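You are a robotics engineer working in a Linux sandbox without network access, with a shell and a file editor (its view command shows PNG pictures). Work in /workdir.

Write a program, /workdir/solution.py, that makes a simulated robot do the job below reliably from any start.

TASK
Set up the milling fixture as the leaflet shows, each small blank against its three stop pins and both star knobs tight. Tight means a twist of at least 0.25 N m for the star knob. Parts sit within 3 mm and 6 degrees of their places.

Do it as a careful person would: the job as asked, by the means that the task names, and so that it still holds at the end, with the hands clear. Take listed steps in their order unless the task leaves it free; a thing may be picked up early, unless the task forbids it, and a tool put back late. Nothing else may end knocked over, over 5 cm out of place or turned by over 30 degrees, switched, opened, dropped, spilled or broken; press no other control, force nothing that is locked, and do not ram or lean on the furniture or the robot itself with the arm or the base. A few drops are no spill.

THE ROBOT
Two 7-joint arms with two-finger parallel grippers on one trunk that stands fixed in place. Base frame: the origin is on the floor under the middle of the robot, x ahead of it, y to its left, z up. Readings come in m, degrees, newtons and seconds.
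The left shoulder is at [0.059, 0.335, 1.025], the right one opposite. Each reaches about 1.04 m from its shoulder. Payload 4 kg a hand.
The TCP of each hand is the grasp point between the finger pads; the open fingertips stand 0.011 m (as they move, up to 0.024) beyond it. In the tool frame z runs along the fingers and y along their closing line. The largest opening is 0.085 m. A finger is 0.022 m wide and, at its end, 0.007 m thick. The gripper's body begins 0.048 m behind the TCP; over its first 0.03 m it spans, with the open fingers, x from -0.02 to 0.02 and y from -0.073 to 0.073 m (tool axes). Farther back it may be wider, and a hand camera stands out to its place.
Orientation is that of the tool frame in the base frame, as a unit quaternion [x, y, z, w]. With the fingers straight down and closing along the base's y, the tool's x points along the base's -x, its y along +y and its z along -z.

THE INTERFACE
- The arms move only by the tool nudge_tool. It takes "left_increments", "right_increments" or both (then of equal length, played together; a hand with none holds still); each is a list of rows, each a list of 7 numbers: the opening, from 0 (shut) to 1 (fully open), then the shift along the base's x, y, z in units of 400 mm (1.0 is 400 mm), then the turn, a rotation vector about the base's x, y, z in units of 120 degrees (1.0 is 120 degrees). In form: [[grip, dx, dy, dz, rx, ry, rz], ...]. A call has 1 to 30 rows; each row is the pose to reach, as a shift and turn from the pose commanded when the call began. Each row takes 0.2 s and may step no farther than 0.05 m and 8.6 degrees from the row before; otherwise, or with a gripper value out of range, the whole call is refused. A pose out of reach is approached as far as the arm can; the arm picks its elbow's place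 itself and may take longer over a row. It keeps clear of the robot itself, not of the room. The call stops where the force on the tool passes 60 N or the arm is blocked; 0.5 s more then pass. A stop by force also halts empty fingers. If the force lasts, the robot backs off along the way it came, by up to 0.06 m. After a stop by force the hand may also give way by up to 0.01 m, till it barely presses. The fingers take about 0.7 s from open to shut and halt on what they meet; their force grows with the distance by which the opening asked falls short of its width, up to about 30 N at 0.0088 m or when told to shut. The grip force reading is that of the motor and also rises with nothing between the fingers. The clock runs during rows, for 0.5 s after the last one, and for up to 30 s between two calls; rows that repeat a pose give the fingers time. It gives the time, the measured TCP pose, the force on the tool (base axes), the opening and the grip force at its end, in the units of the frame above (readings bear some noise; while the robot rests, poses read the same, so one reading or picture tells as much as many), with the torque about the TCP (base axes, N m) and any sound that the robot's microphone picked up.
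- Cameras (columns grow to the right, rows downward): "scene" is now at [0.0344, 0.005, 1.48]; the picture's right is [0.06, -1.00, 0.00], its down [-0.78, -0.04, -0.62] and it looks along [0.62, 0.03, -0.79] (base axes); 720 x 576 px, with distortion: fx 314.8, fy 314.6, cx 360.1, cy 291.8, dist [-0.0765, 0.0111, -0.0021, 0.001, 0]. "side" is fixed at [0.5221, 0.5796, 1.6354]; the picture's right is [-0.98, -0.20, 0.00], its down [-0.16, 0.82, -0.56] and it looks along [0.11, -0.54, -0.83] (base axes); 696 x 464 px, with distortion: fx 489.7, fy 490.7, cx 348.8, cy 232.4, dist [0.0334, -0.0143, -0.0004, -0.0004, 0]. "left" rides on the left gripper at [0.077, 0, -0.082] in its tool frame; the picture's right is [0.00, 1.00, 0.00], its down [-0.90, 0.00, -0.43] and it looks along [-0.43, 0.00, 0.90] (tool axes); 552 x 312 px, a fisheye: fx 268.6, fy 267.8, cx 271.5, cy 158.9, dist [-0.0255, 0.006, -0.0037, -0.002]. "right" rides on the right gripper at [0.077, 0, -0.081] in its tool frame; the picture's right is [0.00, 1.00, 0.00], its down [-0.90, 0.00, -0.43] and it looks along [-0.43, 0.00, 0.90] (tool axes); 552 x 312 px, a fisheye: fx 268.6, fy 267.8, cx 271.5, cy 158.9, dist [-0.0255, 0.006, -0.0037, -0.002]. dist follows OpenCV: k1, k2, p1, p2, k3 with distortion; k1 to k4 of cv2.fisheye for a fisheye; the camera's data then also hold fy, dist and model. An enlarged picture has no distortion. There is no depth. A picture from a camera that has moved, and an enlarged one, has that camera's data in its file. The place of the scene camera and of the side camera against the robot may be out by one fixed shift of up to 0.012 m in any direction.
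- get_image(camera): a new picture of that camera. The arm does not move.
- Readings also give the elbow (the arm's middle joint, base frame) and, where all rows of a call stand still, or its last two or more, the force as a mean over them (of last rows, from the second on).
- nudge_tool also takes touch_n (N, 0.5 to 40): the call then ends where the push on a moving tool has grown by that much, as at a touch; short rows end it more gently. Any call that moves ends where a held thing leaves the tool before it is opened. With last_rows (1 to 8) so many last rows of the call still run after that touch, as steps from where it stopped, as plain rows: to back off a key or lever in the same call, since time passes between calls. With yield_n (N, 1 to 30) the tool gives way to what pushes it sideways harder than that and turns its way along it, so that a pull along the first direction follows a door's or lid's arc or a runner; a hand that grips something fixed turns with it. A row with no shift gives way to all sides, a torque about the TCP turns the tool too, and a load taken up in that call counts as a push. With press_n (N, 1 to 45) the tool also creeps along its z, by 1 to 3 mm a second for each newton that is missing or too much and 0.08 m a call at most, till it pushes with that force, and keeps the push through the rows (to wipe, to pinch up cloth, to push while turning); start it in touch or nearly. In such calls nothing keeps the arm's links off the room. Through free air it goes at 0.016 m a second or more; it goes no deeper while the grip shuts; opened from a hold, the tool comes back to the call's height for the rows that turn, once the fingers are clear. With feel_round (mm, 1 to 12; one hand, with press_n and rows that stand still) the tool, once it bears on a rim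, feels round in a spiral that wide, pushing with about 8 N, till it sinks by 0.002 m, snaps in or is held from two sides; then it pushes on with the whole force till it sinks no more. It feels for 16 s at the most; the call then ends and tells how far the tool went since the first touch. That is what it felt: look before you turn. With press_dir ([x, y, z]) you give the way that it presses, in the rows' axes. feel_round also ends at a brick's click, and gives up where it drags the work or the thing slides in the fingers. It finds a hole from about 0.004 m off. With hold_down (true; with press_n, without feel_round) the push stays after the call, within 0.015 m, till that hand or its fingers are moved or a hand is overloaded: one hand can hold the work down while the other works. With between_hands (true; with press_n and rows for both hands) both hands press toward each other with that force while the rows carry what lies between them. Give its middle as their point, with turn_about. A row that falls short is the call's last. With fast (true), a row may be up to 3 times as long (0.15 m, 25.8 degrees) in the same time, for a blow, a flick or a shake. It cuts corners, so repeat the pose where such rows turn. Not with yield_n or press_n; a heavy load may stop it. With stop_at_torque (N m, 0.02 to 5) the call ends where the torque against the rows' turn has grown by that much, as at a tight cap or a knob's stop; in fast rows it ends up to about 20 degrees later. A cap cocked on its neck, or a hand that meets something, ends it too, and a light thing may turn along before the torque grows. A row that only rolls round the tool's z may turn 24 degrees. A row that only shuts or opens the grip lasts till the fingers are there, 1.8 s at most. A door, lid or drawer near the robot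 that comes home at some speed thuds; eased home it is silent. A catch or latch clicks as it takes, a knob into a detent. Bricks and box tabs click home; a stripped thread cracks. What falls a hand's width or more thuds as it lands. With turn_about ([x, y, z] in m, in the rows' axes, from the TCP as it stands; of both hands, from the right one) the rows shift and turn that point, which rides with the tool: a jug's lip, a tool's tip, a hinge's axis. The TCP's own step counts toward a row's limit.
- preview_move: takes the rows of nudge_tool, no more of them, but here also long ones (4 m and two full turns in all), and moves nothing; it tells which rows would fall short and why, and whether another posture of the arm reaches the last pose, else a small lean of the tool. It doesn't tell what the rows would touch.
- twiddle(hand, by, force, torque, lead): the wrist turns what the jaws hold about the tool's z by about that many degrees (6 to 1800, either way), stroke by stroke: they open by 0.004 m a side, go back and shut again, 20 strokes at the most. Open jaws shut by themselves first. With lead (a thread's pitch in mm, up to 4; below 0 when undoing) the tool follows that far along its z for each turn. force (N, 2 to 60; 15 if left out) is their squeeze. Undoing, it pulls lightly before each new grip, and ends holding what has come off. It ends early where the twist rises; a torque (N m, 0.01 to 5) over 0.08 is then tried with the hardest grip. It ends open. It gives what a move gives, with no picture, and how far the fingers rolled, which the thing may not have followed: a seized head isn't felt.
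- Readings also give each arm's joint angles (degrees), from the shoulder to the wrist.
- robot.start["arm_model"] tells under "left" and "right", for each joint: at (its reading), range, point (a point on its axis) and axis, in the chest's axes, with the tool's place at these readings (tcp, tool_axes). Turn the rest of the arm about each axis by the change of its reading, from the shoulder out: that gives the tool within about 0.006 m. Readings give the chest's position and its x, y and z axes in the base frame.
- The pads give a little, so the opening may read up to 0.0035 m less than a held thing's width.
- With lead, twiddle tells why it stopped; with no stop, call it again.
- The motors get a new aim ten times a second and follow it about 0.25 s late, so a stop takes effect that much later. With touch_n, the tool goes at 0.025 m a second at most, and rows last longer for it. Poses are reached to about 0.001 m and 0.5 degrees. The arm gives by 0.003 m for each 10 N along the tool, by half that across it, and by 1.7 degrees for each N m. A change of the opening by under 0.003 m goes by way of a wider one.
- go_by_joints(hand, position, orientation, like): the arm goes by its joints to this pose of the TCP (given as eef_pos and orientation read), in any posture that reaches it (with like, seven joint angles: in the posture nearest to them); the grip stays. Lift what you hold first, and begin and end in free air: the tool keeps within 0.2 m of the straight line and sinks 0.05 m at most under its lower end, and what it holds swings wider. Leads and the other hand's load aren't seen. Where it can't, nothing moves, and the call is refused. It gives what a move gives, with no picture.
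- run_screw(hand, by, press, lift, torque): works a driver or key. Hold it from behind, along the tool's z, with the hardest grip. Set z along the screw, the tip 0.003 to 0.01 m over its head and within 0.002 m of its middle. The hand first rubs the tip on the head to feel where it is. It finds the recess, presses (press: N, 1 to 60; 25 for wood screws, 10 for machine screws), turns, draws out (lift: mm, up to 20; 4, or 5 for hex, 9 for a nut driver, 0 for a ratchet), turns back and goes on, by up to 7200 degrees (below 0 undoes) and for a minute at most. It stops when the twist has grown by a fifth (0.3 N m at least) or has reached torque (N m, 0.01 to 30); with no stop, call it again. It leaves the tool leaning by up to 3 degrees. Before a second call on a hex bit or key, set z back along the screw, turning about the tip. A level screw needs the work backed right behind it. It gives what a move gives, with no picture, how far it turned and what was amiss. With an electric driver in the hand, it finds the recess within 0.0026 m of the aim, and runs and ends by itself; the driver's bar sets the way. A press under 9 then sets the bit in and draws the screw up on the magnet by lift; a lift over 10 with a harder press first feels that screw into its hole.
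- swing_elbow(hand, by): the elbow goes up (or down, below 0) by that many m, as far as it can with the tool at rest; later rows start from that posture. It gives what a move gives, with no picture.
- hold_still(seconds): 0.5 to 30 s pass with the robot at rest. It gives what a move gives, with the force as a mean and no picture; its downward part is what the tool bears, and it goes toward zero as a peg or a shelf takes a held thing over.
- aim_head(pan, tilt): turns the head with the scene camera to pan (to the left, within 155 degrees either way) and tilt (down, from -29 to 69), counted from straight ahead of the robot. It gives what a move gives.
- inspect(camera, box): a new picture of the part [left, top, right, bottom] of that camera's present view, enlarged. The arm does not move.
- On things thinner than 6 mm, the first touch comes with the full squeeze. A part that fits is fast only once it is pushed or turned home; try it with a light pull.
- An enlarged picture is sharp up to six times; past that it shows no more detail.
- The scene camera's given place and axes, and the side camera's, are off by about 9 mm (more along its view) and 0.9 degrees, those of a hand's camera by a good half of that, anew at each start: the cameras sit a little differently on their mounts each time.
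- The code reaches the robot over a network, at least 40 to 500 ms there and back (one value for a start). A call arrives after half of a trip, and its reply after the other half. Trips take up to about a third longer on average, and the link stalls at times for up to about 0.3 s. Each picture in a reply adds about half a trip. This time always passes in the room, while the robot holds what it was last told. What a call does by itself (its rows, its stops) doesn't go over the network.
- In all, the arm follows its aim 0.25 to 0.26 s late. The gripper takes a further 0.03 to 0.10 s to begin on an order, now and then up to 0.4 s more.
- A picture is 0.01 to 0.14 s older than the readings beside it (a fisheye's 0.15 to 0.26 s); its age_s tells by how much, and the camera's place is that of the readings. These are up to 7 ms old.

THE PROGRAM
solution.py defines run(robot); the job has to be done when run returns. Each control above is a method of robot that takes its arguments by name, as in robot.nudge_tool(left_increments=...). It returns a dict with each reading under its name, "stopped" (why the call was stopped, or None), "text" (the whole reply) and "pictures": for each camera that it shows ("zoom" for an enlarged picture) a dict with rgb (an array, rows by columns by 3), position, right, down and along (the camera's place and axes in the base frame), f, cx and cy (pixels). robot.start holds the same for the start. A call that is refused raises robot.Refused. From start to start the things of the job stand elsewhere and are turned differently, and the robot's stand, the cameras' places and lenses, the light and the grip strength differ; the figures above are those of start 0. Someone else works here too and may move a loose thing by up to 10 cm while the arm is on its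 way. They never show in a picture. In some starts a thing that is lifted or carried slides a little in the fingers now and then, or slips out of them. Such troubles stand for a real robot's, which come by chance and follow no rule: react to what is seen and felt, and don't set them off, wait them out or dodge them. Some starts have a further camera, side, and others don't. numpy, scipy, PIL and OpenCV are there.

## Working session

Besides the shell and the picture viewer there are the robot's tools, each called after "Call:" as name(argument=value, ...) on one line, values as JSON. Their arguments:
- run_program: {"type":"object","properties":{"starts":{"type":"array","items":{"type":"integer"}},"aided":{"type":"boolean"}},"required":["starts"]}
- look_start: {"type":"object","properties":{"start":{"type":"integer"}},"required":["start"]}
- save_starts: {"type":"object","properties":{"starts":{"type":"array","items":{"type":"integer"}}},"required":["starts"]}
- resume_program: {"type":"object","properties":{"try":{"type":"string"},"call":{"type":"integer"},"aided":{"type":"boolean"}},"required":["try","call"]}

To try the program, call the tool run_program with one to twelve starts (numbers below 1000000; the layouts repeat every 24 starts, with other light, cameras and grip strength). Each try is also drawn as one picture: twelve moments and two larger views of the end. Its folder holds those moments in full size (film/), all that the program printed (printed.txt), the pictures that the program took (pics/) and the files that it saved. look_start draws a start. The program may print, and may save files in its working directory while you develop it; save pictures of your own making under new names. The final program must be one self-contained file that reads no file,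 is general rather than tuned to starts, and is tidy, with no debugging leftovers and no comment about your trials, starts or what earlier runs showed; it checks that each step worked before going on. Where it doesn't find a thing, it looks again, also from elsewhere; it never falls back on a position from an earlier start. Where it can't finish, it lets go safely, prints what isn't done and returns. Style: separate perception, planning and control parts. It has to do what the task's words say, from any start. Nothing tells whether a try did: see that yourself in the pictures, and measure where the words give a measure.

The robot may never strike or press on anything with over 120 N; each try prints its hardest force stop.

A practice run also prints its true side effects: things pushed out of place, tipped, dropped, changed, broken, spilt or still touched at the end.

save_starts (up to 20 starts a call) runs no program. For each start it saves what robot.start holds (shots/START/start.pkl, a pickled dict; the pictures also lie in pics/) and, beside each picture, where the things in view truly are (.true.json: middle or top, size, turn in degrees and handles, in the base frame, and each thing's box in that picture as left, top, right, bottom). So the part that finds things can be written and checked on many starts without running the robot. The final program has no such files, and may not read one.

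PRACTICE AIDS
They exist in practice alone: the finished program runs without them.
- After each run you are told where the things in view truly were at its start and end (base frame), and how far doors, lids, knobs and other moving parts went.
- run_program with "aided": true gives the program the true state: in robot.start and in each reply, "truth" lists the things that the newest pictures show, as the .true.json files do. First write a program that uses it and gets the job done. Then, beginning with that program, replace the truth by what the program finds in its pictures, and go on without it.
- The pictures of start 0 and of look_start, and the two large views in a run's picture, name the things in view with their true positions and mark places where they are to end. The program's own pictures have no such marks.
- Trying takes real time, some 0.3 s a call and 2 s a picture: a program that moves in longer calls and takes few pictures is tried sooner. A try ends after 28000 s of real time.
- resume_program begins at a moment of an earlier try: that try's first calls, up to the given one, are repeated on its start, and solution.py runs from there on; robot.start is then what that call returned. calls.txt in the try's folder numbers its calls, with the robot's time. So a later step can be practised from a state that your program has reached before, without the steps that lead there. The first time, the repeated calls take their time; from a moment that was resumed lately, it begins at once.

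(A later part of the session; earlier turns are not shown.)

Call:
run_program(starts=[24,49,50,51,52,53,54,55,56,57,58,59], aided=true)

```text
start 24: the program ran to its end; ended at 1124 s after 580 calls; force stops 0; side effects: none; picture: runs/028_start24/film.png
truly, at the start (base frame, m): rest button middle [0.57, 0.342, 0.759], turned -76.0 degrees; rest button middle [0.581, 0.297, 0.759], turned -76.0 degrees; rest button middle [0.592, 0.253, 0.759], turned -76.0 degrees; rest button middle [0.614, 0.353, 0.759], turned -76.0 degrees; rest button middle [0.625, 0.308, 0.759], turned -76.0 degrees; rest button middle [0.636, 0.264, 0.759], turned -76.0 degrees; stop pin middle [0.548, -0.147, 0.767], turned -81.0 degrees; stop pin middle [0.555, -0.193, 0.767], turned -81.0 degrees; stop pin middle [0.563, -0.238, 0.767], turned -81.0 degrees; stop pin middle [0.594, -0.14, 0.767], turned -81.0 degrees; stop pin middle [0.601, -0.185, 0.767], turned -81.0 degrees; stop pin middle [0.608, -0.231, 0.767], turned -81.0 degrees; small blank middle [0.802, 0.229, 0.75], turned -87.0 degrees; bridge clamp middle [0.843, 0.314, 0.747], turned 28.0 degrees; thick washer middle [0.569, 0.07, 0.754], turned -105.0 degrees; small blank middle [0.742, -0.128, 0.75], turned -92.0 degrees
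truly, at the end (base frame, m): rest button middle [0.723, -0.014, 0.764], turned -61.0 degrees; rest button middle [0.689, 0.0, 0.765], turned -61.0 degrees; rest button middle [0.689, 0.08, 0.764], turned -75.0 degrees; rest button middle [0.755, 0.08, 0.764], turned -106.0 degrees; rest button middle [0.755, 0.0, 0.764], turned -61.0 degrees; rest button middle [0.723, 0.094, 0.764], turned -105.0 degrees; stop pin middle [0.782, -0.004, 0.773], turned -43.0 degrees; stop pin middle [0.689, -0.032, 0.773], turned -31.0 degrees; stop pin middle [0.689, 0.112, 0.773], turned -45.0 degrees; stop pin middle [0.759, 0.113, 0.773], turned -28.0 degrees; stop pin middle [0.759, -0.032, 0.773], turned -76.0 degrees; stop pin middle [0.781, 0.084, 0.773], turned -44.0 degrees; small blank middle [0.724, 0.085, 0.786], turned -90.0 degrees; bridge clamp middle [0.757, 0.041, 0.803], turned -90.0 degrees; thick washer middle [0.757, 0.041, 0.812], turned 180.0 degrees; small blank middle [0.726, -0.004, 0.786], turned -90.0 degrees
The fixture is set up.
real 925s cpu 40s

start 49: the program ran to its end; ended at 1086 s after 553 calls; force stops 0; side effects: none; picture: runs/028_start49/film.png
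truly, at the start (base frame, m): rest button middle [0.583, 0.357, 0.759], turned -94.0 degrees; rest button middle [0.579, 0.311, 0.759], turned -94.0 degrees; rest button middle [0.576, 0.265, 0.759], turned -94.0 degrees; rest button middle [0.629, 0.353, 0.759], turned -94.0 degrees; rest button middle [0.625, 0.308, 0.759], turned -94.0 degrees; rest button middle [0.622, 0.262, 0.759], turned -94.0 degrees; stop pin middle [0.562, -0.176, 0.767], turned -80.0 degrees; stop pin middle [0.57, -0.221, 0.767], turned -80.0 degrees; stop pin middle [0.578, -0.267, 0.767], turned -80.0 degrees; stop pin middle [0.607, -0.168, 0.767], turned -80.0 degrees; stop pin middle [0.615, -0.213, 0.767], turned -80.0 degrees; stop pin middle [0.624, -0.259, 0.767], turned -80.0 degrees; small blank middle [0.726, 0.21, 0.75], turned -88.0 degrees; bridge clamp middle [0.753, 0.302, 0.747], turned 25.0 degrees; thick washer middle [0.568, 0.083, 0.754], turned -102.0 degrees; small blank middle [0.73, -0.174, 0.75], turned -96.0 degrees
truly, at the end (base frame, m): rest button middle [0.689, 0.08, 0.764], turned -106.0 degrees; rest button middle [0.723, -0.014, 0.764], turned -75.0 degrees; rest button middle [0.755, 0.08, 0.764], turned -120.0 degrees; rest button middle [0.723, 0.094, 0.764], turned -120.0 degrees; rest button middle [0.755, 0.0, 0.764], turned -75.0 degrees; rest button middle [0.689, 0.0, 0.765], turned -75.0 degrees; stop pin middle [0.689, -0.032, 0.773], turned -31.0 degrees; stop pin middle [0.781, -0.004, 0.773], turned -59.0 degrees; stop pin middle [0.759, -0.033, 0.773], turned -76.0 degrees; stop pin middle [0.759, 0.112, 0.773], turned -36.0 degrees; stop pin middle [0.781, 0.084, 0.773], turned -45.0 degrees; stop pin middle [0.689, 0.112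, 0.773], turned -44.0 degrees; small blank middle [0.725, 0.085, 0.786], turned -90.0 degrees; bridge clamp middle [0.757, 0.041, 0.803], turned -90.0 degrees; thick washer middle [0.757, 0.04, 0.812], turned -180.0 degrees; small blank middle [0.725, -0.005, 0.786], turned -90.0 degrees
The fixture is set up.
real 895s cpu 40s

start 50: the program ran to its end; ended at 1131 s after 560 calls; force stops 0; side effects: none; picture: runs/028_start50/film.png
truly, at the start (base frame, m): rest button middle [0.577, 0.335, 0.759], turned -82.0 degrees; rest button middle [0.583, 0.29, 0.759], turned -82.0 degrees; rest button middle [0.59, 0.244, 0.759], turned -82.0 degrees; rest button middle [0.622, 0.342, 0.759], turned -82.0 degrees; rest button middle [0.629, 0.296, 0.759], turned -82.0 degrees; rest button middle [0.635, 0.251, 0.759], turned -82.0 degrees; stop pin middle [0.564, -0.178, 0.767], turned -76.0 degrees; stop pin middle [0.575, -0.223, 0.767], turned -76.0 degrees; stop pin middle [0.586, -0.268, 0.767], turned -76.0 degrees; stop pin middle [0.608, -0.167, 0.767], turned -76.0 degrees; stop pin middle [0.62, -0.212, 0.767], turned -76.0 degrees; stop pin middle [0.631, -0.256, 0.767], turned -76.0 degrees; small blank middle [0.772, 0.183, 0.75], turned -91.0 degrees; bridge clamp middle [0.766, 0.341, 0.747], turned 30.0 degrees; thick washer middle [0.553, 0.047, 0.754], turned -92.0 degrees; small blank middle [0.773, -0.157, 0.75], turned -105.0 degrees
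truly, at the end (base frame, m): rest button middle [0.723, 0.094, 0.764], turned -106.0 degrees; rest button middle [0.723, -0.014, 0.764], turned -62.0 degrees; rest button middle [0.755, 0.0, 0.764], turned -119.0 degrees; rest button middle [0.689, 0.08, 0.765], turned -91.0 degrees; rest button middle [0.755, 0.08, 0.764], turned -106.0 degrees; rest button middle [0.689, 0.0, 0.765], turned -61.0 degrees; stop pin middle [0.781, -0.004, 0.773], turned -59.0 degrees; stop pin middle [0.689, 0.112, 0.773], turned -34.0 degrees; stop pin middle [0.689, -0.032, 0.773], turned -29.0 degrees; stop pin middle [0.759, 0.113, 0.773], turned -43.0 degrees; stop pin middle [0.781, 0.084, 0.773], turned -45.0 degrees; stop pin middle [0.759, -0.032, 0.773], turned -75.0 degrees; small blank middle [0.726, -0.004, 0.786], turned -90.0 degrees; bridge clamp middle [0.757, 0.04, 0.803], turned -90.0 degrees; thick washer middle [0.756, 0.04, 0.812], turned -180.0 degrees; small blank middle [0.725, 0.085, 0.786], turned -90.0 degrees
The fixture is set up.
real 939s cpu 47s

start 51: the program ran to its end; ended at 1118 s after 546 calls; force stops 0; side effects: none; picture: runs/028_start51/film.png
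truly, at the start (base frame, m): rest button middle [0.572, 0.35, 0.759], turned -78.0 degrees; rest button middle [0.581, 0.305, 0.759], turned -78.0 degrees; rest button middle [0.591, 0.26, 0.759], turned -78.0 degrees; rest button middle [0.617, 0.359, 0.759], turned -78.0 degrees; rest button middle [0.627, 0.314, 0.759], turned -78.0 degrees; rest button middle [0.636, 0.269, 0.759], turned -78.0 degrees; stop pin middle [0.545, -0.161, 0.767], turned -86.0 degrees; stop pin middle [0.549, -0.206, 0.767], turned -86.0 degrees; stop pin middle [0.552, -0.252, 0.767], turned -86.0 degrees; stop pin middle [0.591, -0.157, 0.767], turned -86.0 degrees; stop pin middle [0.594, -0.203, 0.767], turned -86.0 degrees; stop pin middle [0.598, -0.249, 0.767], turned -86.0 degrees; small blank middle [0.773, 0.219, 0.75], turned -108.0 degrees; bridge clamp middle [0.796, 0.354, 0.747], turned -11.0 degrees; thick washer middle [0.609, 0.07, 0.754], turned -97.0 degrees; small blank middle [0.798, -0.132, 0.75], turned -99.0 degrees
truly, at the end (base frame, m): rest button middle [0.723, 0.094, 0.764], turned -105.0 degrees; rest button middle [0.755, 0.0, 0.764], turned -61.0 degrees; rest button middle [0.755, 0.08, 0.764], turned -107.0 degrees; rest button middle [0.689, 0.08, 0.764], turned -91.0 degrees; rest button middle [0.723, -0.014, 0.764], turned -61.0 degrees; rest button middle [0.689, 0.0, 0.764], turned -61.0 degrees; stop pin middle [0.781, 0.084, 0.773], turned -60.0 degrees; stop pin middle [0.781, -0.004, 0.773], turned -74.0 degrees; stop pin middle [0.759, -0.033, 0.773], turned -76.0 degrees; stop pin middle [0.759, 0.112, 0.773], turned -60.0 degrees; stop pin middle [0.689, -0.032, 0.773], turned -45.0 degrees; stop pin middle [0.689, 0.113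, 0.773], turned -45.0 degrees; small blank middle [0.725, 0.085, 0.786], turned -90.0 degrees; bridge clamp middle [0.757, 0.04, 0.803], turned -90.0 degrees; thick washer middle [0.757, 0.04, 0.812], turned -180.0 degrees; small blank middle [0.725, -0.005, 0.786], turned -90.0 degrees
The fixture is set up.
real 912s cpu 38s

start 52: the program ran to its end; ended at 1198 s after 614 calls; force stops 0; side effects: none; picture: runs/028_start52/film.png
truly, at the start (base frame, m): rest button middle [0.583, 0.341, 0.759], turned -105.0 degrees; rest button middle [0.571, 0.297, 0.759], turned -105.0 degrees; rest button middle [0.559, 0.253, 0.759], turned -105.0 degrees; rest button middle [0.628, 0.329, 0.759], turned -105.0 degrees; rest button middle [0.616, 0.285, 0.759], turned -105.0 degrees; rest button middle [0.603, 0.241, 0.759], turned -105.0 degrees; stop pin middle [0.561, -0.156, 0.767], turned -93.0 degrees; stop pin middle [0.558, -0.202, 0.767], turned -93.0 degrees; stop pin middle [0.556, -0.248, 0.767], turned -93.0 degrees; stop pin middle [0.607, -0.158, 0.767], turned -93.0 degrees; stop pin middle [0.604, -0.204, 0.767], turned -93.0 degrees; stop pin middle [0.602, -0.25, 0.767], turned -93.0 degrees; small blank middle [0.738, 0.227, 0.75], turned -111.0 degrees; bridge clamp middle [0.822, 0.307, 0.747], turned 13.0 degrees; thick washer middle [0.546, 0.075, 0.754], turned -92.0 degrees; small blank middle [0.772, -0.156, 0.75], turned -100.0 degrees
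truly, at the end (base frame, m): rest button middle [0.689, 0.0, 0.764], turned -90.0 degrees; rest button middle [0.755, 0.08, 0.764], turned -135.0 degrees; rest button middle [0.689, 0.08, 0.764], turned -105.0 degrees; rest button middle [0.723, -0.014, 0.764], turned -89.0 degrees; rest button middle [0.723, 0.094, 0.764], turned -134.0 degrees; rest button middle [0.755, 0.0, 0.764], turned -135.0 degrees; stop pin middle [0.759, 0.112, 0.773], turned -60.0 degrees; stop pin middle [0.759, -0.032, 0.773], turned -90.0 degrees; stop pin middle [0.689, 0.112, 0.773], turned -59.0 degrees; stop pin middle [0.781, -0.004, 0.773], turned -60.0 degrees; stop pin middle [0.781, 0.084, 0.773], turned -59.0 degrees; stop pin middle [0.689, -0.032, 0.773], turned -44.0 degrees; small blank middle [0.725, 0.084, 0.786], turned -90.0 degrees; bridge clamp middle [0.758, 0.04, 0.803], turned -90.0 degrees; thick washer middle [0.757, 0.041, 0.812], turned 180.0 degrees; small blank middle [0.725, -0.004, 0.786], turned -90.0 degrees
Trying again, as the small blank is not where it should be.
The fixture is set up.
real 961s cpu 43s

start 53: the program ran to its end; ended at 1240 s after 551 calls; force stops 0; side effects: none; picture: runs/028_start53/film.png
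truly, at the start (base frame, m): rest button middle [0.583, 0.333, 0.759], turned -103.0 degrees; rest button middle [0.573, 0.288, 0.759], turned -103.0 degrees; rest button middle [0.563, 0.244, 0.759], turned -103.0 degrees; rest button middle [0.628, 0.323, 0.759], turned -103.0 degrees; rest button middle [0.618, 0.278, 0.759], turned -103.0 degrees; rest button middle [0.608, 0.234, 0.759], turned -103.0 degrees; stop pin middle [0.643, -0.128, 0.767], turned -92.0 degrees; stop pin middle [0.642, -0.174, 0.767], turned -92.0 degrees; stop pin middle [0.64, -0.22, 0.767], turned -92.0 degrees; stop pin middle [0.689, -0.13, 0.767], turned -92.0 degrees; stop pin middle [0.688, -0.176, 0.767], turned -92.0 degrees; stop pin middle [0.686, -0.222, 0.767], turned -92.0 degrees; small blank middle [0.862, 0.225, 0.75], turned -119.0 degrees; bridge clamp middle [0.721, 0.282, 0.747], turned 35.0 degrees; thick washer middle [0.57, 0.054, 0.754], turned -69.0 degrees; small blank middle [0.859, -0.148, 0.75], turned -118.0 degrees
truly, at the end (base frame, m): rest button middle [0.689, 0.0, 0.764], turned -89.0 degrees; rest button middle [0.689, 0.08, 0.764], turned -120.0 degrees; rest button middle [0.723, -0.014, 0.764], turned -75.0 degrees; rest button middle [0.755, 0.08, 0.764], turned -135.0 degrees; rest button middle [0.723, 0.094, 0.764], turned -120.0 degrees; rest button middle [0.755, 0.0, 0.764], turned -135.0 degrees; stop pin middle [0.781, 0.084, 0.773], turned -61.0 degrees; stop pin middle [0.759, -0.032, 0.773], turned -79.0 degrees; stop pin middle [0.781, -0.004, 0.773], turned -74.0 degrees; stop pin middle [0.759, 0.113, 0.773], turned -45.0 degrees; stop pin middle [0.689, 0.112, 0.773], turned -55.0 degrees; stop pin middle [0.689,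 -0.032, 0.773], turned -43.0 degrees; small blank middle [0.725, 0.085, 0.786], turned -90.0 degrees; bridge clamp middle [0.757, 0.041, 0.803], turned -90.0 degrees; thick washer middle [0.757, 0.041, 0.812], turned -165.0 degrees; small blank middle [0.725, -0.003, 0.786], turned -90.0 degrees
The fixture is set up.
real 999s cpu 38s

start 54: the program ran to its end; ended at 1231 s after 633 calls; force stops 0; side effects: none; picture: runs/028_start54/film.png
truly, at the start (base frame, m): rest button middle [0.611, 0.323, 0.759], turned -101.0 degrees; rest button middle [0.602, 0.278, 0.759], turned -101.0 degrees; rest button middle [0.593, 0.233, 0.759], turned -101.0 degrees; rest button middle [0.656, 0.314, 0.759], turned -101.0 degrees; rest button middle [0.647, 0.269, 0.759], turned -101.0 degrees; rest button middle [0.639, 0.224, 0.759], turned -101.0 degrees; stop pin middle [0.54, -0.139, 0.767], turned -88.0 degrees; stop pin middle [0.542, -0.185, 0.767], turned -88.0 degrees; stop pin middle [0.543, -0.231, 0.767], turned -88.0 degrees; stop pin middle [0.586, -0.138, 0.767], turned -88.0 degrees; stop pin middle [0.587, -0.184, 0.767], turned -88.0 degrees; stop pin middle [0.589, -0.23, 0.767], turned -88.0 degrees; small blank middle [0.794, 0.184, 0.75], turned -98.0 degrees; bridge clamp middle [0.853, 0.286, 0.747], turned 32.0 degrees; thick washer middle [0.585, 0.047, 0.754], turned -104.0 degrees; small blank middle [0.702, -0.149, 0.75], turned -110.0 degrees
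truly, at the end (base frame, m): rest button middle [0.723, 0.094, 0.764], turned -134.0 degrees; rest button middle [0.755, 0.08, 0.764], turned -122.0 degrees; rest button middle [0.723, -0.014, 0.764], turned -139.0 degrees; rest button middle [0.689, 0.08, 0.765], turned -117.0 degrees; rest button middle [0.689, 0.0, 0.765], turned -75.0 degrees; rest button middle [0.755, 0.0, 0.764], turned -123.0 degrees; stop pin middle [0.759, 0.112, 0.773], turned -46.0 degrees; stop pin middle [0.781, 0.084, 0.773], turned -59.0 degrees; stop pin middle [0.759, -0.032, 0.773], turned -88.0 degrees; stop pin middle [0.781, -0.004, 0.773], turned -60.0 degrees; stop pin middle [0.689, 0.112, 0.773], turned -58.0 degrees; stop pin middle [0.689, -0.032, 0.773], turned -43.0 degrees; small blank middle [0.725, -0.004, 0.786], turned -90.0 degrees; bridge clamp middle [0.757, 0.04, 0.803], turned -90.0 degrees; thick washer middle [0.757, 0.04, 0.812], turned -170.0 degrees; small blank middle [0.725, 0.084, 0.786], turned -90.0 degrees
Trying again, as a rest button slipped out of the fingers.
Trying again, as a rest button slipped out of the fingers.
Trying again, as a small blank slipped out of the fingers.
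The fixture is set up.
real 1053s cpu 76s

start 55: the program ran to its end; ended at 1033 s after 556 calls; force stops 0; side effects: none; picture: runs/028_start55/film.png
truly, at the start (base frame, m): rest button middle [0.642, 0.379, 0.759], turned -93.0 degrees; rest button middle [0.639, 0.333, 0.759], turned -93.0 degrees; rest button middle [0.637, 0.288, 0.759], turned -93.0 degrees; rest button middle [0.688, 0.377, 0.759], turned -93.0 degrees; rest button middle [0.685, 0.331, 0.759], turned -93.0 degrees; rest button middle [0.683, 0.285, 0.759], turned -93.0 degrees; stop pin middle [0.581, -0.16, 0.767], turned -99.0 degrees; stop pin middle [0.574, -0.205, 0.767], turned -99.0 degrees; stop pin middle [0.566, -0.251, 0.767], turned -99.0 degrees; stop pin middle [0.626, -0.167, 0.767], turned -99.0 degrees; stop pin middle [0.619, -0.213, 0.767], turned -99.0 degrees; stop pin middle [0.612, -0.258, 0.767], turned -99.0 degrees; small blank middle [0.888, 0.214, 0.75], turned -126.0 degrees; bridge clamp middle [0.855, 0.343, 0.747], turned -14.0 degrees; thick washer middle [0.595, 0.059, 0.754], turned -121.0 degrees; small blank middle [0.719, -0.162, 0.75], turned -87.0 degrees
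truly, at the end (base frame, m): rest button middle [0.723, 0.094, 0.764], turned -135.0 degrees; rest button middle [0.755, 0.08, 0.764], turned -120.0 degrees; rest button middle [0.723, -0.014, 0.764], turned -75.0 degrees; rest button middle [0.689, 0.08, 0.765], turned -106.0 degrees; rest button middle [0.689, 0.0, 0.765], turned -76.0 degrees; rest button middle [0.755, 0.0, 0.764], turned -75.0 degrees; stop pin middle [0.759, 0.113, 0.773], turned -66.0 degrees; stop pin middle [0.689, -0.033, 0.773], turned -60.0 degrees; stop pin middle [0.689, 0.112, 0.773], turned -59.0 degrees; stop pin middle [0.782, -0.004, 0.773], turned -77.0 degrees; stop pin middle [0.759, -0.032, 0.773], turned -90.0 degrees; stop pin middle [0.781, 0.084, 0.773], turned -59.0 degrees; small blank middle [0.726, -0.004, 0.786], turned -90.0 degrees; bridge clamp middle [0.757, 0.04, 0.803], turned -90.0 degrees; thick washer middle [0.692, 0.04, 0.813], turned 180.0 degrees; small blank middle [0.725, 0.084, 0.786], turned -90.0 degrees
Trying again, as the bridge clamp is not where it should be.
The fixture is set up.
real 869s cpu 43s

start 56: the program ran to its end; ended at 1249 s after 655 calls; force stops 0; side effects: none; picture: runs/028_start56/film.png
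truly, at the start (base frame, m): rest button middle [0.592, 0.301, 0.759], turned -74.0 degrees; rest button middle [0.605, 0.256, 0.759], turned -74.0 degrees; rest button middle [0.618, 0.212, 0.759], turned -74.0 degrees; rest button middle [0.637, 0.313, 0.759], turned -74.0 degrees; rest button middle [0.649, 0.269, 0.759], turned -74.0 degrees; rest button middle [0.662, 0.225, 0.759], turned -74.0 degrees; stop pin middle [0.565, -0.168, 0.767], turned -74.0 degrees; stop pin middle [0.578, -0.212, 0.767], turned -74.0 degrees; stop pin middle [0.591, -0.256, 0.767], turned -74.0 degrees; stop pin middle [0.609, -0.155, 0.767], turned -74.0 degrees; stop pin middle [0.622, -0.199, 0.767], turned -74.0 degrees; stop pin middle [0.636, -0.243, 0.767], turned -74.0 degrees; small blank middle [0.762, 0.237, 0.75], turned -92.0 degrees; bridge clamp middle [0.76, 0.34, 0.747], turned -31.0 degrees; thick washer middle [0.57, 0.044, 0.754], turned -90.0 degrees; small blank middle [0.787, -0.151, 0.75], turned -110.0 degrees
truly, at the end (base frame, m): rest button middle [0.689, 0.0, 0.764], turned -60.0 degrees; rest button middle [0.755, 0.08, 0.764], turned -90.0 degrees; rest button middle [0.755, 0.0, 0.764], turned -98.0 degrees; rest button middle [0.723, 0.094, 0.764], turned -125.0 degrees; rest button middle [0.689, 0.08, 0.764], turned -73.0 degrees; rest button middle [0.723, -0.014, 0.764], turned -104.0 degrees; stop pin middle [0.759, 0.113, 0.773], turned -44.0 degrees; stop pin middle [0.781, -0.004, 0.773], turned -71.0 degrees; stop pin middle [0.759, -0.032, 0.773], turned -60.0 degrees; stop pin middle [0.781, 0.084, 0.773], turned -45.0 degrees; stop pin middle [0.689, 0.113, 0.773], turned -45.0 degrees; stop pin middle [0.689, -0.032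, 0.773], turned -15.0 degrees; small blank middle [0.725, 0.085, 0.786], turned -90.0 degrees; bridge clamp middle [0.757, 0.04, 0.803], turned -90.0 degrees; thick washer middle [0.757, 0.04, 0.812], turned 180.0 degrees; small blank middle [0.725, -0.004, 0.786], turned -90.0 degrees
Trying again, as a rest button slipped out of the fingers.
Trying again, as a rest button slipped out of the fingers.
Trying again, as a stop pin slipped out of the fingers.
The fixture is set up.
real 1097s cpu 68s

start 57: the program ran to its end; ended at 1233 s after 650 calls; force stops 0; side effects: none; picture: runs/028_start57/film.png
truly, at the start (base frame, m): rest button middle [0.554, 0.316, 0.759], turned -86.0 degrees; rest button middle [0.557, 0.27, 0.759], turned -86.0 degrees; rest button middle [0.56, 0.224, 0.759], turned -86.0 degrees; rest button middle [0.6, 0.319, 0.759], turned -86.0 degrees; rest button middle [0.603, 0.273, 0.759], turned -86.0 degrees; rest button middle [0.606, 0.228, 0.759], turned -86.0 degrees; stop pin middle [0.602, -0.202, 0.767], turned -66.0 degrees; stop pin middle [0.62, -0.244, 0.767], turned -66.0 degrees; stop pin middle [0.639, -0.287, 0.767], turned -66.0 degrees; stop pin middle [0.644, -0.184, 0.767], turned -66.0 degrees; stop pin middle [0.663, -0.226, 0.767], turned -66.0 degrees; stop pin middle [0.681, -0.268, 0.767], turned -66.0 degrees; small blank middle [0.754, 0.222, 0.75], turned -115.0 degrees; bridge clamp middle [0.715, 0.347, 0.747], turned 2.0 degrees; thick washer middle [0.609, 0.057, 0.754], turned -81.0 degrees; small blank middle [0.842, -0.167, 0.75], turned -98.0 degrees
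truly, at the end (base frame, m): rest button middle [0.689, 0.08, 0.764], turned -102.0 degrees; rest button middle [0.689, 0.0, 0.764], turned -61.0 degrees; rest button middle [0.755, 0.0, 0.764], turned -120.0 degrees; rest button middle [0.723, 0.094, 0.764], turned -121.0 degrees; rest button middle [0.755, 0.08, 0.764], turned -108.0 degrees; rest button middle [0.723, -0.014, 0.764], turned -120.0 degrees; stop pin middle [0.689, -0.032, 0.773], turned -16.0 degrees; stop pin middle [0.781, 0.084, 0.773], turned -38.0 degrees; stop pin middle [0.759, -0.032, 0.773], turned -61.0 degrees; stop pin middle [0.759, 0.112, 0.773], turned -34.0 degrees; stop pin middle [0.689, 0.112, 0.773], turned -34.0 degrees; stop pin middle [0.781, -0.004, 0.773], turned -45.0 degrees; small blank middle [0.725, 0.084, 0.786], turned -90.0 degrees; bridge clamp middle [0.757, 0.041, 0.803], turned -90.0 degrees; thick washer middle [0.757, 0.041, 0.812], turned 178.0 degrees; small blank middle [0.725, -0.004, 0.786], turned -90.0 degrees
Trying again, as the small blank does not lie snug against its pins.
Trying again, as the small blank does not lie snug against its pins.
The fixture is set up.
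real 1043s cpu 49s

start 58: the program ran to its end; ended at 1275 s after 612 calls; force stops 0; side effects: none; picture: runs/028_start58/film.png
truly, at the start (base frame, m): rest button middle [0.598, 0.349, 0.759], turned -115.0 degrees; rest button middle [0.578, 0.307, 0.759], turned -115.0 degrees; rest button middle [0.558, 0.266, 0.759], turned -115.0 degrees; rest button middle [0.639, 0.329, 0.759], turned -115.0 degrees; rest button middle [0.62, 0.287, 0.759], turned -115.0 degrees; rest button middle [0.6, 0.246, 0.759], turned -115.0 degrees; stop pin middle [0.577, -0.188, 0.767], turned -82.0 degrees; stop pin middle [0.583, -0.233, 0.767], turned -82.0 degrees; stop pin middle [0.589, -0.279, 0.767], turned -82.0 degrees; stop pin middle [0.622, -0.182, 0.767], turned -82.0 degrees; stop pin middle [0.629, -0.227, 0.767], turned -82.0 degrees; stop pin middle [0.635, -0.273, 0.767], turned -82.0 degrees; small blank middle [0.778, 0.249, 0.75], turned -100.0 degrees; bridge clamp middle [0.791, 0.354, 0.747], turned 24.0 degrees; thick washer middle [0.619, 0.056, 0.754], turned -88.0 degrees; small blank middle [0.766, -0.124, 0.75], turned -119.0 degrees
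truly, at the end (base frame, m): rest button middle [0.689, 0.0, 0.764], turned -105.0 degrees; rest button middle [0.689, 0.08, 0.764], turned -117.0 degrees; rest button middle [0.723, -0.014, 0.764], turned -89.0 degrees; rest button middle [0.723, 0.094, 0.764], turned -151.0 degrees; rest button middle [0.755, 0.08, 0.764], turned -132.0 degrees; rest button middle [0.755, 0.0, 0.764], turned -74.0 degrees; stop pin middle [0.689, -0.032, 0.773], turned -45.0 degrees; stop pin middle [0.759, -0.032, 0.773], turned -76.0 degrees; stop pin middle [0.689, 0.113, 0.773], turned -46.0 degrees; stop pin middle [0.759, 0.113, 0.773], turned -44.0 degrees; stop pin middle [0.781, -0.004, 0.773], turned -60.0 degrees; stop pin middle [0.781, 0.084, 0.773], turned -45.0 degrees; small blank middle [0.725, 0.085, 0.786], turned -90.0 degrees; bridge clamp middle [0.758, 0.041, 0.803], turned -90.0 degrees; thick washer middle [0.756, 0.04, 0.812], turned -180.0 degrees; small blank middle [0.725, -0.004, 0.786], turned -90.0 degrees
Trying again, as a rest button slipped out of the fingers.
The fixture is set up.
real 1023s cpu 54s

start 59: the program ran to its end; ended at 1366 s after 693 calls; force stops 0; side effects: none; picture: runs/028_start59/film.png
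truly, at the start (base frame, m): rest button middle [0.556, 0.334, 0.759], turned -81.0 degrees; rest button middle [0.562, 0.288, 0.759], turned -81.0 degrees; rest button middle [0.569, 0.243, 0.759], turned -81.0 degrees; rest button middle [0.601, 0.34, 0.759], turned -81.0 degrees; rest button middle [0.608, 0.295, 0.759], turned -81.0 degrees; rest button middle [0.615, 0.249, 0.759], turned -81.0 degrees; stop pin middle [0.597, -0.183, 0.767], turned -63.0 degrees; stop pin middle [0.618, -0.224, 0.767], turned -63.0 degrees; stop pin middle [0.639, -0.265, 0.767], turned -63.0 degrees; stop pin middle [0.638, -0.162, 0.767], turned -63.0 degrees; stop pin middle [0.659, -0.203, 0.767], turned -63.0 degrees; stop pin middle [0.68, -0.244, 0.767], turned -63.0 degrees; small blank middle [0.729, 0.21, 0.75], turned -95.0 degrees; bridge clamp middle [0.725, 0.294, 0.747], turned 3.0 degrees; thick washer middle [0.543, 0.074, 0.754], turned -91.0 degrees; small blank middle [0.825, -0.162, 0.75], turned -90.0 degrees
truly, at the end (base frame, m): rest button middle [0.723, 0.094, 0.764], turned -105.0 degrees; rest button middle [0.723, -0.014, 0.764], turned -60.0 degrees; rest button middle [0.755, 0.0, 0.764], turned -116.0 degrees; rest button middle [0.689, 0.08, 0.765], turned -91.0 degrees; rest button middle [0.689, 0.0, 0.765], turned -60.0 degrees; rest button middle [0.755, 0.08, 0.764], turned -106.0 degrees; stop pin middle [0.781, -0.004, 0.773], turned -45.0 degrees; stop pin middle [0.689, 0.112, 0.773], turned -31.0 degrees; stop pin middle [0.689, -0.033, 0.773], turned -15.0 degrees; stop pin middle [0.759, 0.112, 0.773], turned -31.0 degrees; stop pin middle [0.781, 0.084, 0.773], turned -32.0 degrees; stop pin middle [0.759, -0.032, 0.773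], turned -60.0 degrees; small blank middle [0.725, 0.084, 0.786], turned -90.0 degrees; bridge clamp middle [0.756, 0.04, 0.803], turned -90.0 degrees; thick washer middle [0.757, 0.04, 0.812], turned 174.0 degrees; small blank middle [0.726, -0.005, 0.786], turned -90.0 degrees
Trying again, as the star knob does not bear squarely on its stud.
Trying again, as the star knob does not bear squarely on its stud.
The fixture is set up.
real 1139s cpu 73s
```

```bash
cd /workdir/dev; cat ev.py; cat seat.py; ls ../runs/028_start59; python3 seat.py 028_start{24,49,50,51,52,53,54,55,56,57,58,59} 2>&1 | cut -c1-200 | tail -70
```

```text
"""ev.py RUN... : compact story of the troubles"""
import sys,re
for r in sys.argv[1:]:
    print('=====',r); call=0; last=None; seen=set(); pend=[]
    def out(s):
        global last
        if s!=last: print(call,s)
        last=s
    for l in open(f'/workdir/runs/{r}/trace.txt'):
        l=l.strip(); m=re.match(r'(\d+) t',l)
        if m:
            call=int(m[1])
            if 'feel_round' in l: out('feel '+l[l.index('<'):][:260])
            continue
        rd=lambda s:re.sub(r'(\d)\.\d+',r'\1',s).replace('rest button','B').replace('stop pin','P')
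        if l.startswith('## DROP'): out('DROP')
        elif l.startswith('!! advance') or 'Error' in l: out(l[11:])
        elif l.startswith('= find_flat'): out(l[:20]+l.split('->')[1])
        elif l.startswith('= locate_fallen'):
            res=l.split('-> ')[1].rsplit(' ',1)[0].replace(', 0.',' m'); v=re.search(r'view(\d+)',l); sp=rd(re.search(r'\[.*?\]',l)[0])
            if not v: continue
            key=re.sub(r'\d\b','',sp+rd(res))
            if key not in seen: out(f'v{v[1]} '+(sp if res=='None' else '')+rd(res))
            seen.add(key)
        elif l.startswith(('= plan_rescue','= plan_sweep')):
            m=re.search(r"Transfer\('(\w).*?<.*?>, <.* h(\S+) t(\S+)>, (\S+), (<.*?>), (\S+),",l)
            if m: out(f'   {l[7:12]} {m[1]} gh{m[2]} gt{m[3]} w{m[4]} {rd(m[5])} c{m[6]}')
            elif 'sweep' in l: out('   no plan')
"""seat.py RUN...: in-hand looks, max pin tilt and final presses of each blank seating"""
import re,sys
for r in sys.argv[1:]:
    out=''; on=False
    for l in open(f'/workdir/runs/{r}/trace.txt'):
        if l.startswith('>> seat_blank'): on=True; out=r+':'; mt=0; n=0
        if not on: continue
        if re.match(r'\d+ t',l): n+=1; F=re.search(r'F \[(.*?)\]',l)[1].split()[2] if ' g0 ' in l else globals().get('F')
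        m=re.search(r'small blank<.*-> \(<(\S+) (\S+) (7[7-9]\S+|8\S+) h(\S+) \S+ (\S+)\)',l)
        if m: out+=f' {m[1][1:]},{m[2]}/{m[5][1:]}'
        m=re.search(r'truth stop pin.*tilt (\d+)',l)
        if m: mt=max(mt,int(m[1]))
        if '= press_on_pins' in l or l.startswith('!! seat_blank'): print(out,'moves',n,'tilt',mt,'Fz',F,l.split('->')[-1].strip()[:70]); on=False
calls.txt
film
film.png
log.pkl
pics
printed.txt
solution.py
trace.txt
028_start24: 23.6,82.3/.97 23.0,82.1/.95 25.0,84.2/.97 26.0,85.2/.90 25.5,85.3/.96 moves 22 tilt 0 Fz 2.5 [0.9 0.8 0. ] 0.0s
028_start24: 23.1,-0.1/.93 22.5,-0.6/.95 24.9,-2.5/.96 26.5,-4.2/.99 26.4,-4.0/.99 moves 24 tilt 0 Fz -0.3 [0.9 0.5 0.2] 0.0s
028_start49: 21.6,83.5/.97 22.4,81.8/.90 23.6,83.7/.91 25.2,85.5/.86 25.3,85.4/.96 moves 22 tilt 0 Fz 0.1 [0.8 0.8 0.6] 0.0s
028_start49: 22.7,0.1/.96 22.0,0.1/.98 23.6,-2.9/.98 25.3,-4.3/.99 25.3,-4.2/.00 moves 20 tilt 0 Fz -1.1 [1.  0.7 0.6] 0.0s
028_start50: 21.0,81.1/.93 22.1,80.9/.97 23.2,83.1/.97 24.8,84.6/.99 24.5,84.5/.97 moves 16 tilt 0 Fz 1. [0.9 0.8 0.3] 0.0s
028_start50: 21.6,-2.0/.87 21.8,-2.1/.89 23.6,-3.4/.90 25.2,-4.9/.89 25.2,-4.8/.89 moves 19 tilt 0 Fz -0.3 [0.9 0.6 0.4] 0.0s
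028_start51: 22.3,81.5/.97 22.9,81.2/.91 23.7,83.9/.95 25.6,84.9/.92 25.6,84.7/.98 moves 18 tilt 0 Fz -0.1 [0.9 0.7 0.6] 0.0s
028_start51: 22.9,-1.9/.97 23.5,-0.5/.93 24.7,-2.3/.90 25.7,-4.3/.91 25.6,-4.7/.97 moves 26 tilt 3 Fz -0.1 [0.7 0.7 0.5] 0.0s
028_start52: moves 1 tilt 0 Fz -0.1 !! seat_blank Trouble the small blank is not where it should be
028_start52: 22.2,80.9/.86 23.4,82.5/.82 24.5,83.5/.88 25.8,84.8/.91 24.9,84.6/.97 moves 28 tilt 0 Fz 0.2 [0.5 0.5 0.1] 0.0s
028_start52: 22.5,-1.8/.97 22.0,-1.8/.92 24.2,-3.2/.95 25.4,-4.2/.93 25.7,-4.7/.96 moves 32 tilt 3 Fz -0.1 [0.9 0.7 0.7] 0.0s
028_start53: 23.2,81.0/.94 24.0,80.3/.81 25.3,83.3/.77 26.2,84.1/.98 26.2,84.0/.95 moves 19 tilt 5 Fz -0.5 [0.5 0.4 0.3] 0.0s
028_start53: 23.0,-1.8/.93 24.4,-2.4/.95 24.4,-3.3/.95 26.1,-5.2/.92 26.3,-4.5/.00 moves 17 tilt 2 Fz -0. [0.7 0.2 0.1] 0.0s
028_start54: moves 6 tilt 0 Fz 0.1 !! seat_blank Trouble a small blank slipped out of the fingers
028_start54: 24.6,81.5/.90 23.2,81.4/.91 24.7,82.8/.99 26.4,84.4/.98 26.4,84.3/.98 moves 23 tilt 0 Fz 0.3 [1.  0.7 0.3] 0.0s
028_start54: 23.7,-1.6/.84 22.6,-3.5/.92 25.0,-3.4/.94 26.1,-4.9/.95 26.1,-4.7/.99 moves 19 tilt 0 Fz -0.5 [0.6 0.6 0.6] 0.0s
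028_start55: 21.5,82.5/.89 24.0,82.8/.83 24.4,83.4/.75 25.6,84.8/.98 25.7,84.6/.99 moves 22 tilt 0 Fz 0.1 [0.9 0.5 0.3] 0.0s
028_start55: 21.9,-2.0/.92 22.8,-1.9/.91 24.4,-3.0/.92 25.8,-4.6/.91 25.8,-4.5/.97 moves 23 tilt 3 Fz -0.3 [1.  0.9 0.7] 0.0s
028_start56: 22.5,80.3/.96 22.5,81.4/.96 23.9,82.9/.99 26.2,84.4/.00 25.7,84.6/.97 moves 25 tilt 4 Fz 0.2 [1.1 1.  0.9] 0.0s
028_start56: 21.7,-2.5/.61 22.8,-0.9/.84 25.0,-4.6/.99 25.3,-5.0/.97 25.5,-4.9/.97 moves 23 tilt 4 Fz -0.8 [0.5 0.5 0.4] 0.0s
028_start57: 23.3,82.2/.88 22.6,82.3/.86 24.5,83.6/.87 25.9,85.2/.87 24.9,85.2/.94 moves 20 tilt 3 Fz 1.4 [ 0.8  0.7 -0.3] 0.0s
028_start57: 24.8,85.2/.92 24.2,85.2/.88 24.4,83.7/.90 25.9,86.1/.88 25.8,84.7/.94 moves 17 tilt 3 Fz -0.2 [0.6 0.4 0.1] 0.0s
028_start57: 23.6,-1.0/.96 22.1,-1.9/.94 24.8,-3.2/.00 25.2,-4.6/.99 26.5,-3.6/.99 moves 26 tilt 4 Fz -2.1 [ 1.4  0.2 -0.1] 0.0s
028_start57: 26.6,-3.7/.95 26.4,-3.1/.77 23.5,-2.2/.87 25.8,-4.4/.91 25.8,-4.2/.00 moves 14 tilt 0 Fz 0.1 [0.7 0.7 0.6] 0.0s
028_start58: 22.1,82.9/.90 23.2,82.3/.88 24.3,83.6/.91 25.9,84.9/.85 25.4,85.6/.96 moves 19 tilt 3 Fz 1.8 [1.1 1.  0.4] 0.0s
028_start58: 23.5,-0.6/.94 22.1,0.1/.97 24.8,-3.6/.00 25.5,-4.6/.00 25.5,-4.1/.99 moves 24 tilt 2 Fz -0.2 [0.7 0.6 0.6] 0.0s
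028_start59: 21.7,81.0/.93 21.5,81.1/.90 23.0,82.9/.87 24.4,84.8/.88 25.4,84.3/.97 moves 21 tilt 3 Fz 0.2 [1.1 0.8 0.4] 0.0s
028_start59: 22.0,-2.7/.98 21.8,-2.4/.90 23.5,-4.1/.93 24.3,-4.8/.95 25.3,-5.3/.97 moves 27 tilt 2 Fz 0.1 [1.1 1.  0.8] 0.0s
```

```bash
cd /workdir/dev; python3 ev.py 028_start59 028_start52 028_start55 2>&1 | cut -c1-220 | head -70
```

```text
===== 028_start59
73 feel <683.7 -0.7 794.2 h15.9 t23.4> F [-0.8  2.4  6.2] T [0.02, -0.01, -0.01] w16.3/30  STOP it sank and bears again, or is held from two sides ['the left tool went since the first touch: [-0.0014, 0.0007, 0.0001]']
128 feel <771.9 73.6 807.3 h46.3 t30.1> F [-0.4 -0.6  7.4] T [0.05, -0.11, -0.03] w11.4/30   ['the right tool went since the first touch: [-0.0037, -0.0048, -0.0025]']
325 Trouble the star knob does not bear squarely on its stud
359 v71 [2]
359    rescu r gh-0.0 gt20.0 w36 <799 -335 760 h0 t0> c0.00
384 Trouble the star knob does not bear squarely on its stud
421 v90 [2]
421    rescu r gh180.0 gt20.0 w36 <799 -335 760 h180 t0> c0.01
===== 028_start52
135 feel <776.4 79.4 801.0 h45.2 t30.1> F [-1.6 -0.7  4.6] T [-0.02, 0.01, 0.0] w12.3/42  STOP it sank and bears again, or is held from two sides ['the right tool went since the first touch: [-0.001, -0.0008, -0.0091]']
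180 feel <777.0 -2.1 800.8 h-30.2 t22.6> F [-1.5  1.6  3.9] T [0.02, 0.0, -0.02] w11.8/41  STOP it sank and bears again, or is held from two sides ['the left tool went since the first touch: [-0.001, 0.0001, -0.0087]']
217 Trouble the small blank is not where it should be
===== 028_start55
247 Trouble the bridge clamp is not where it should be
```

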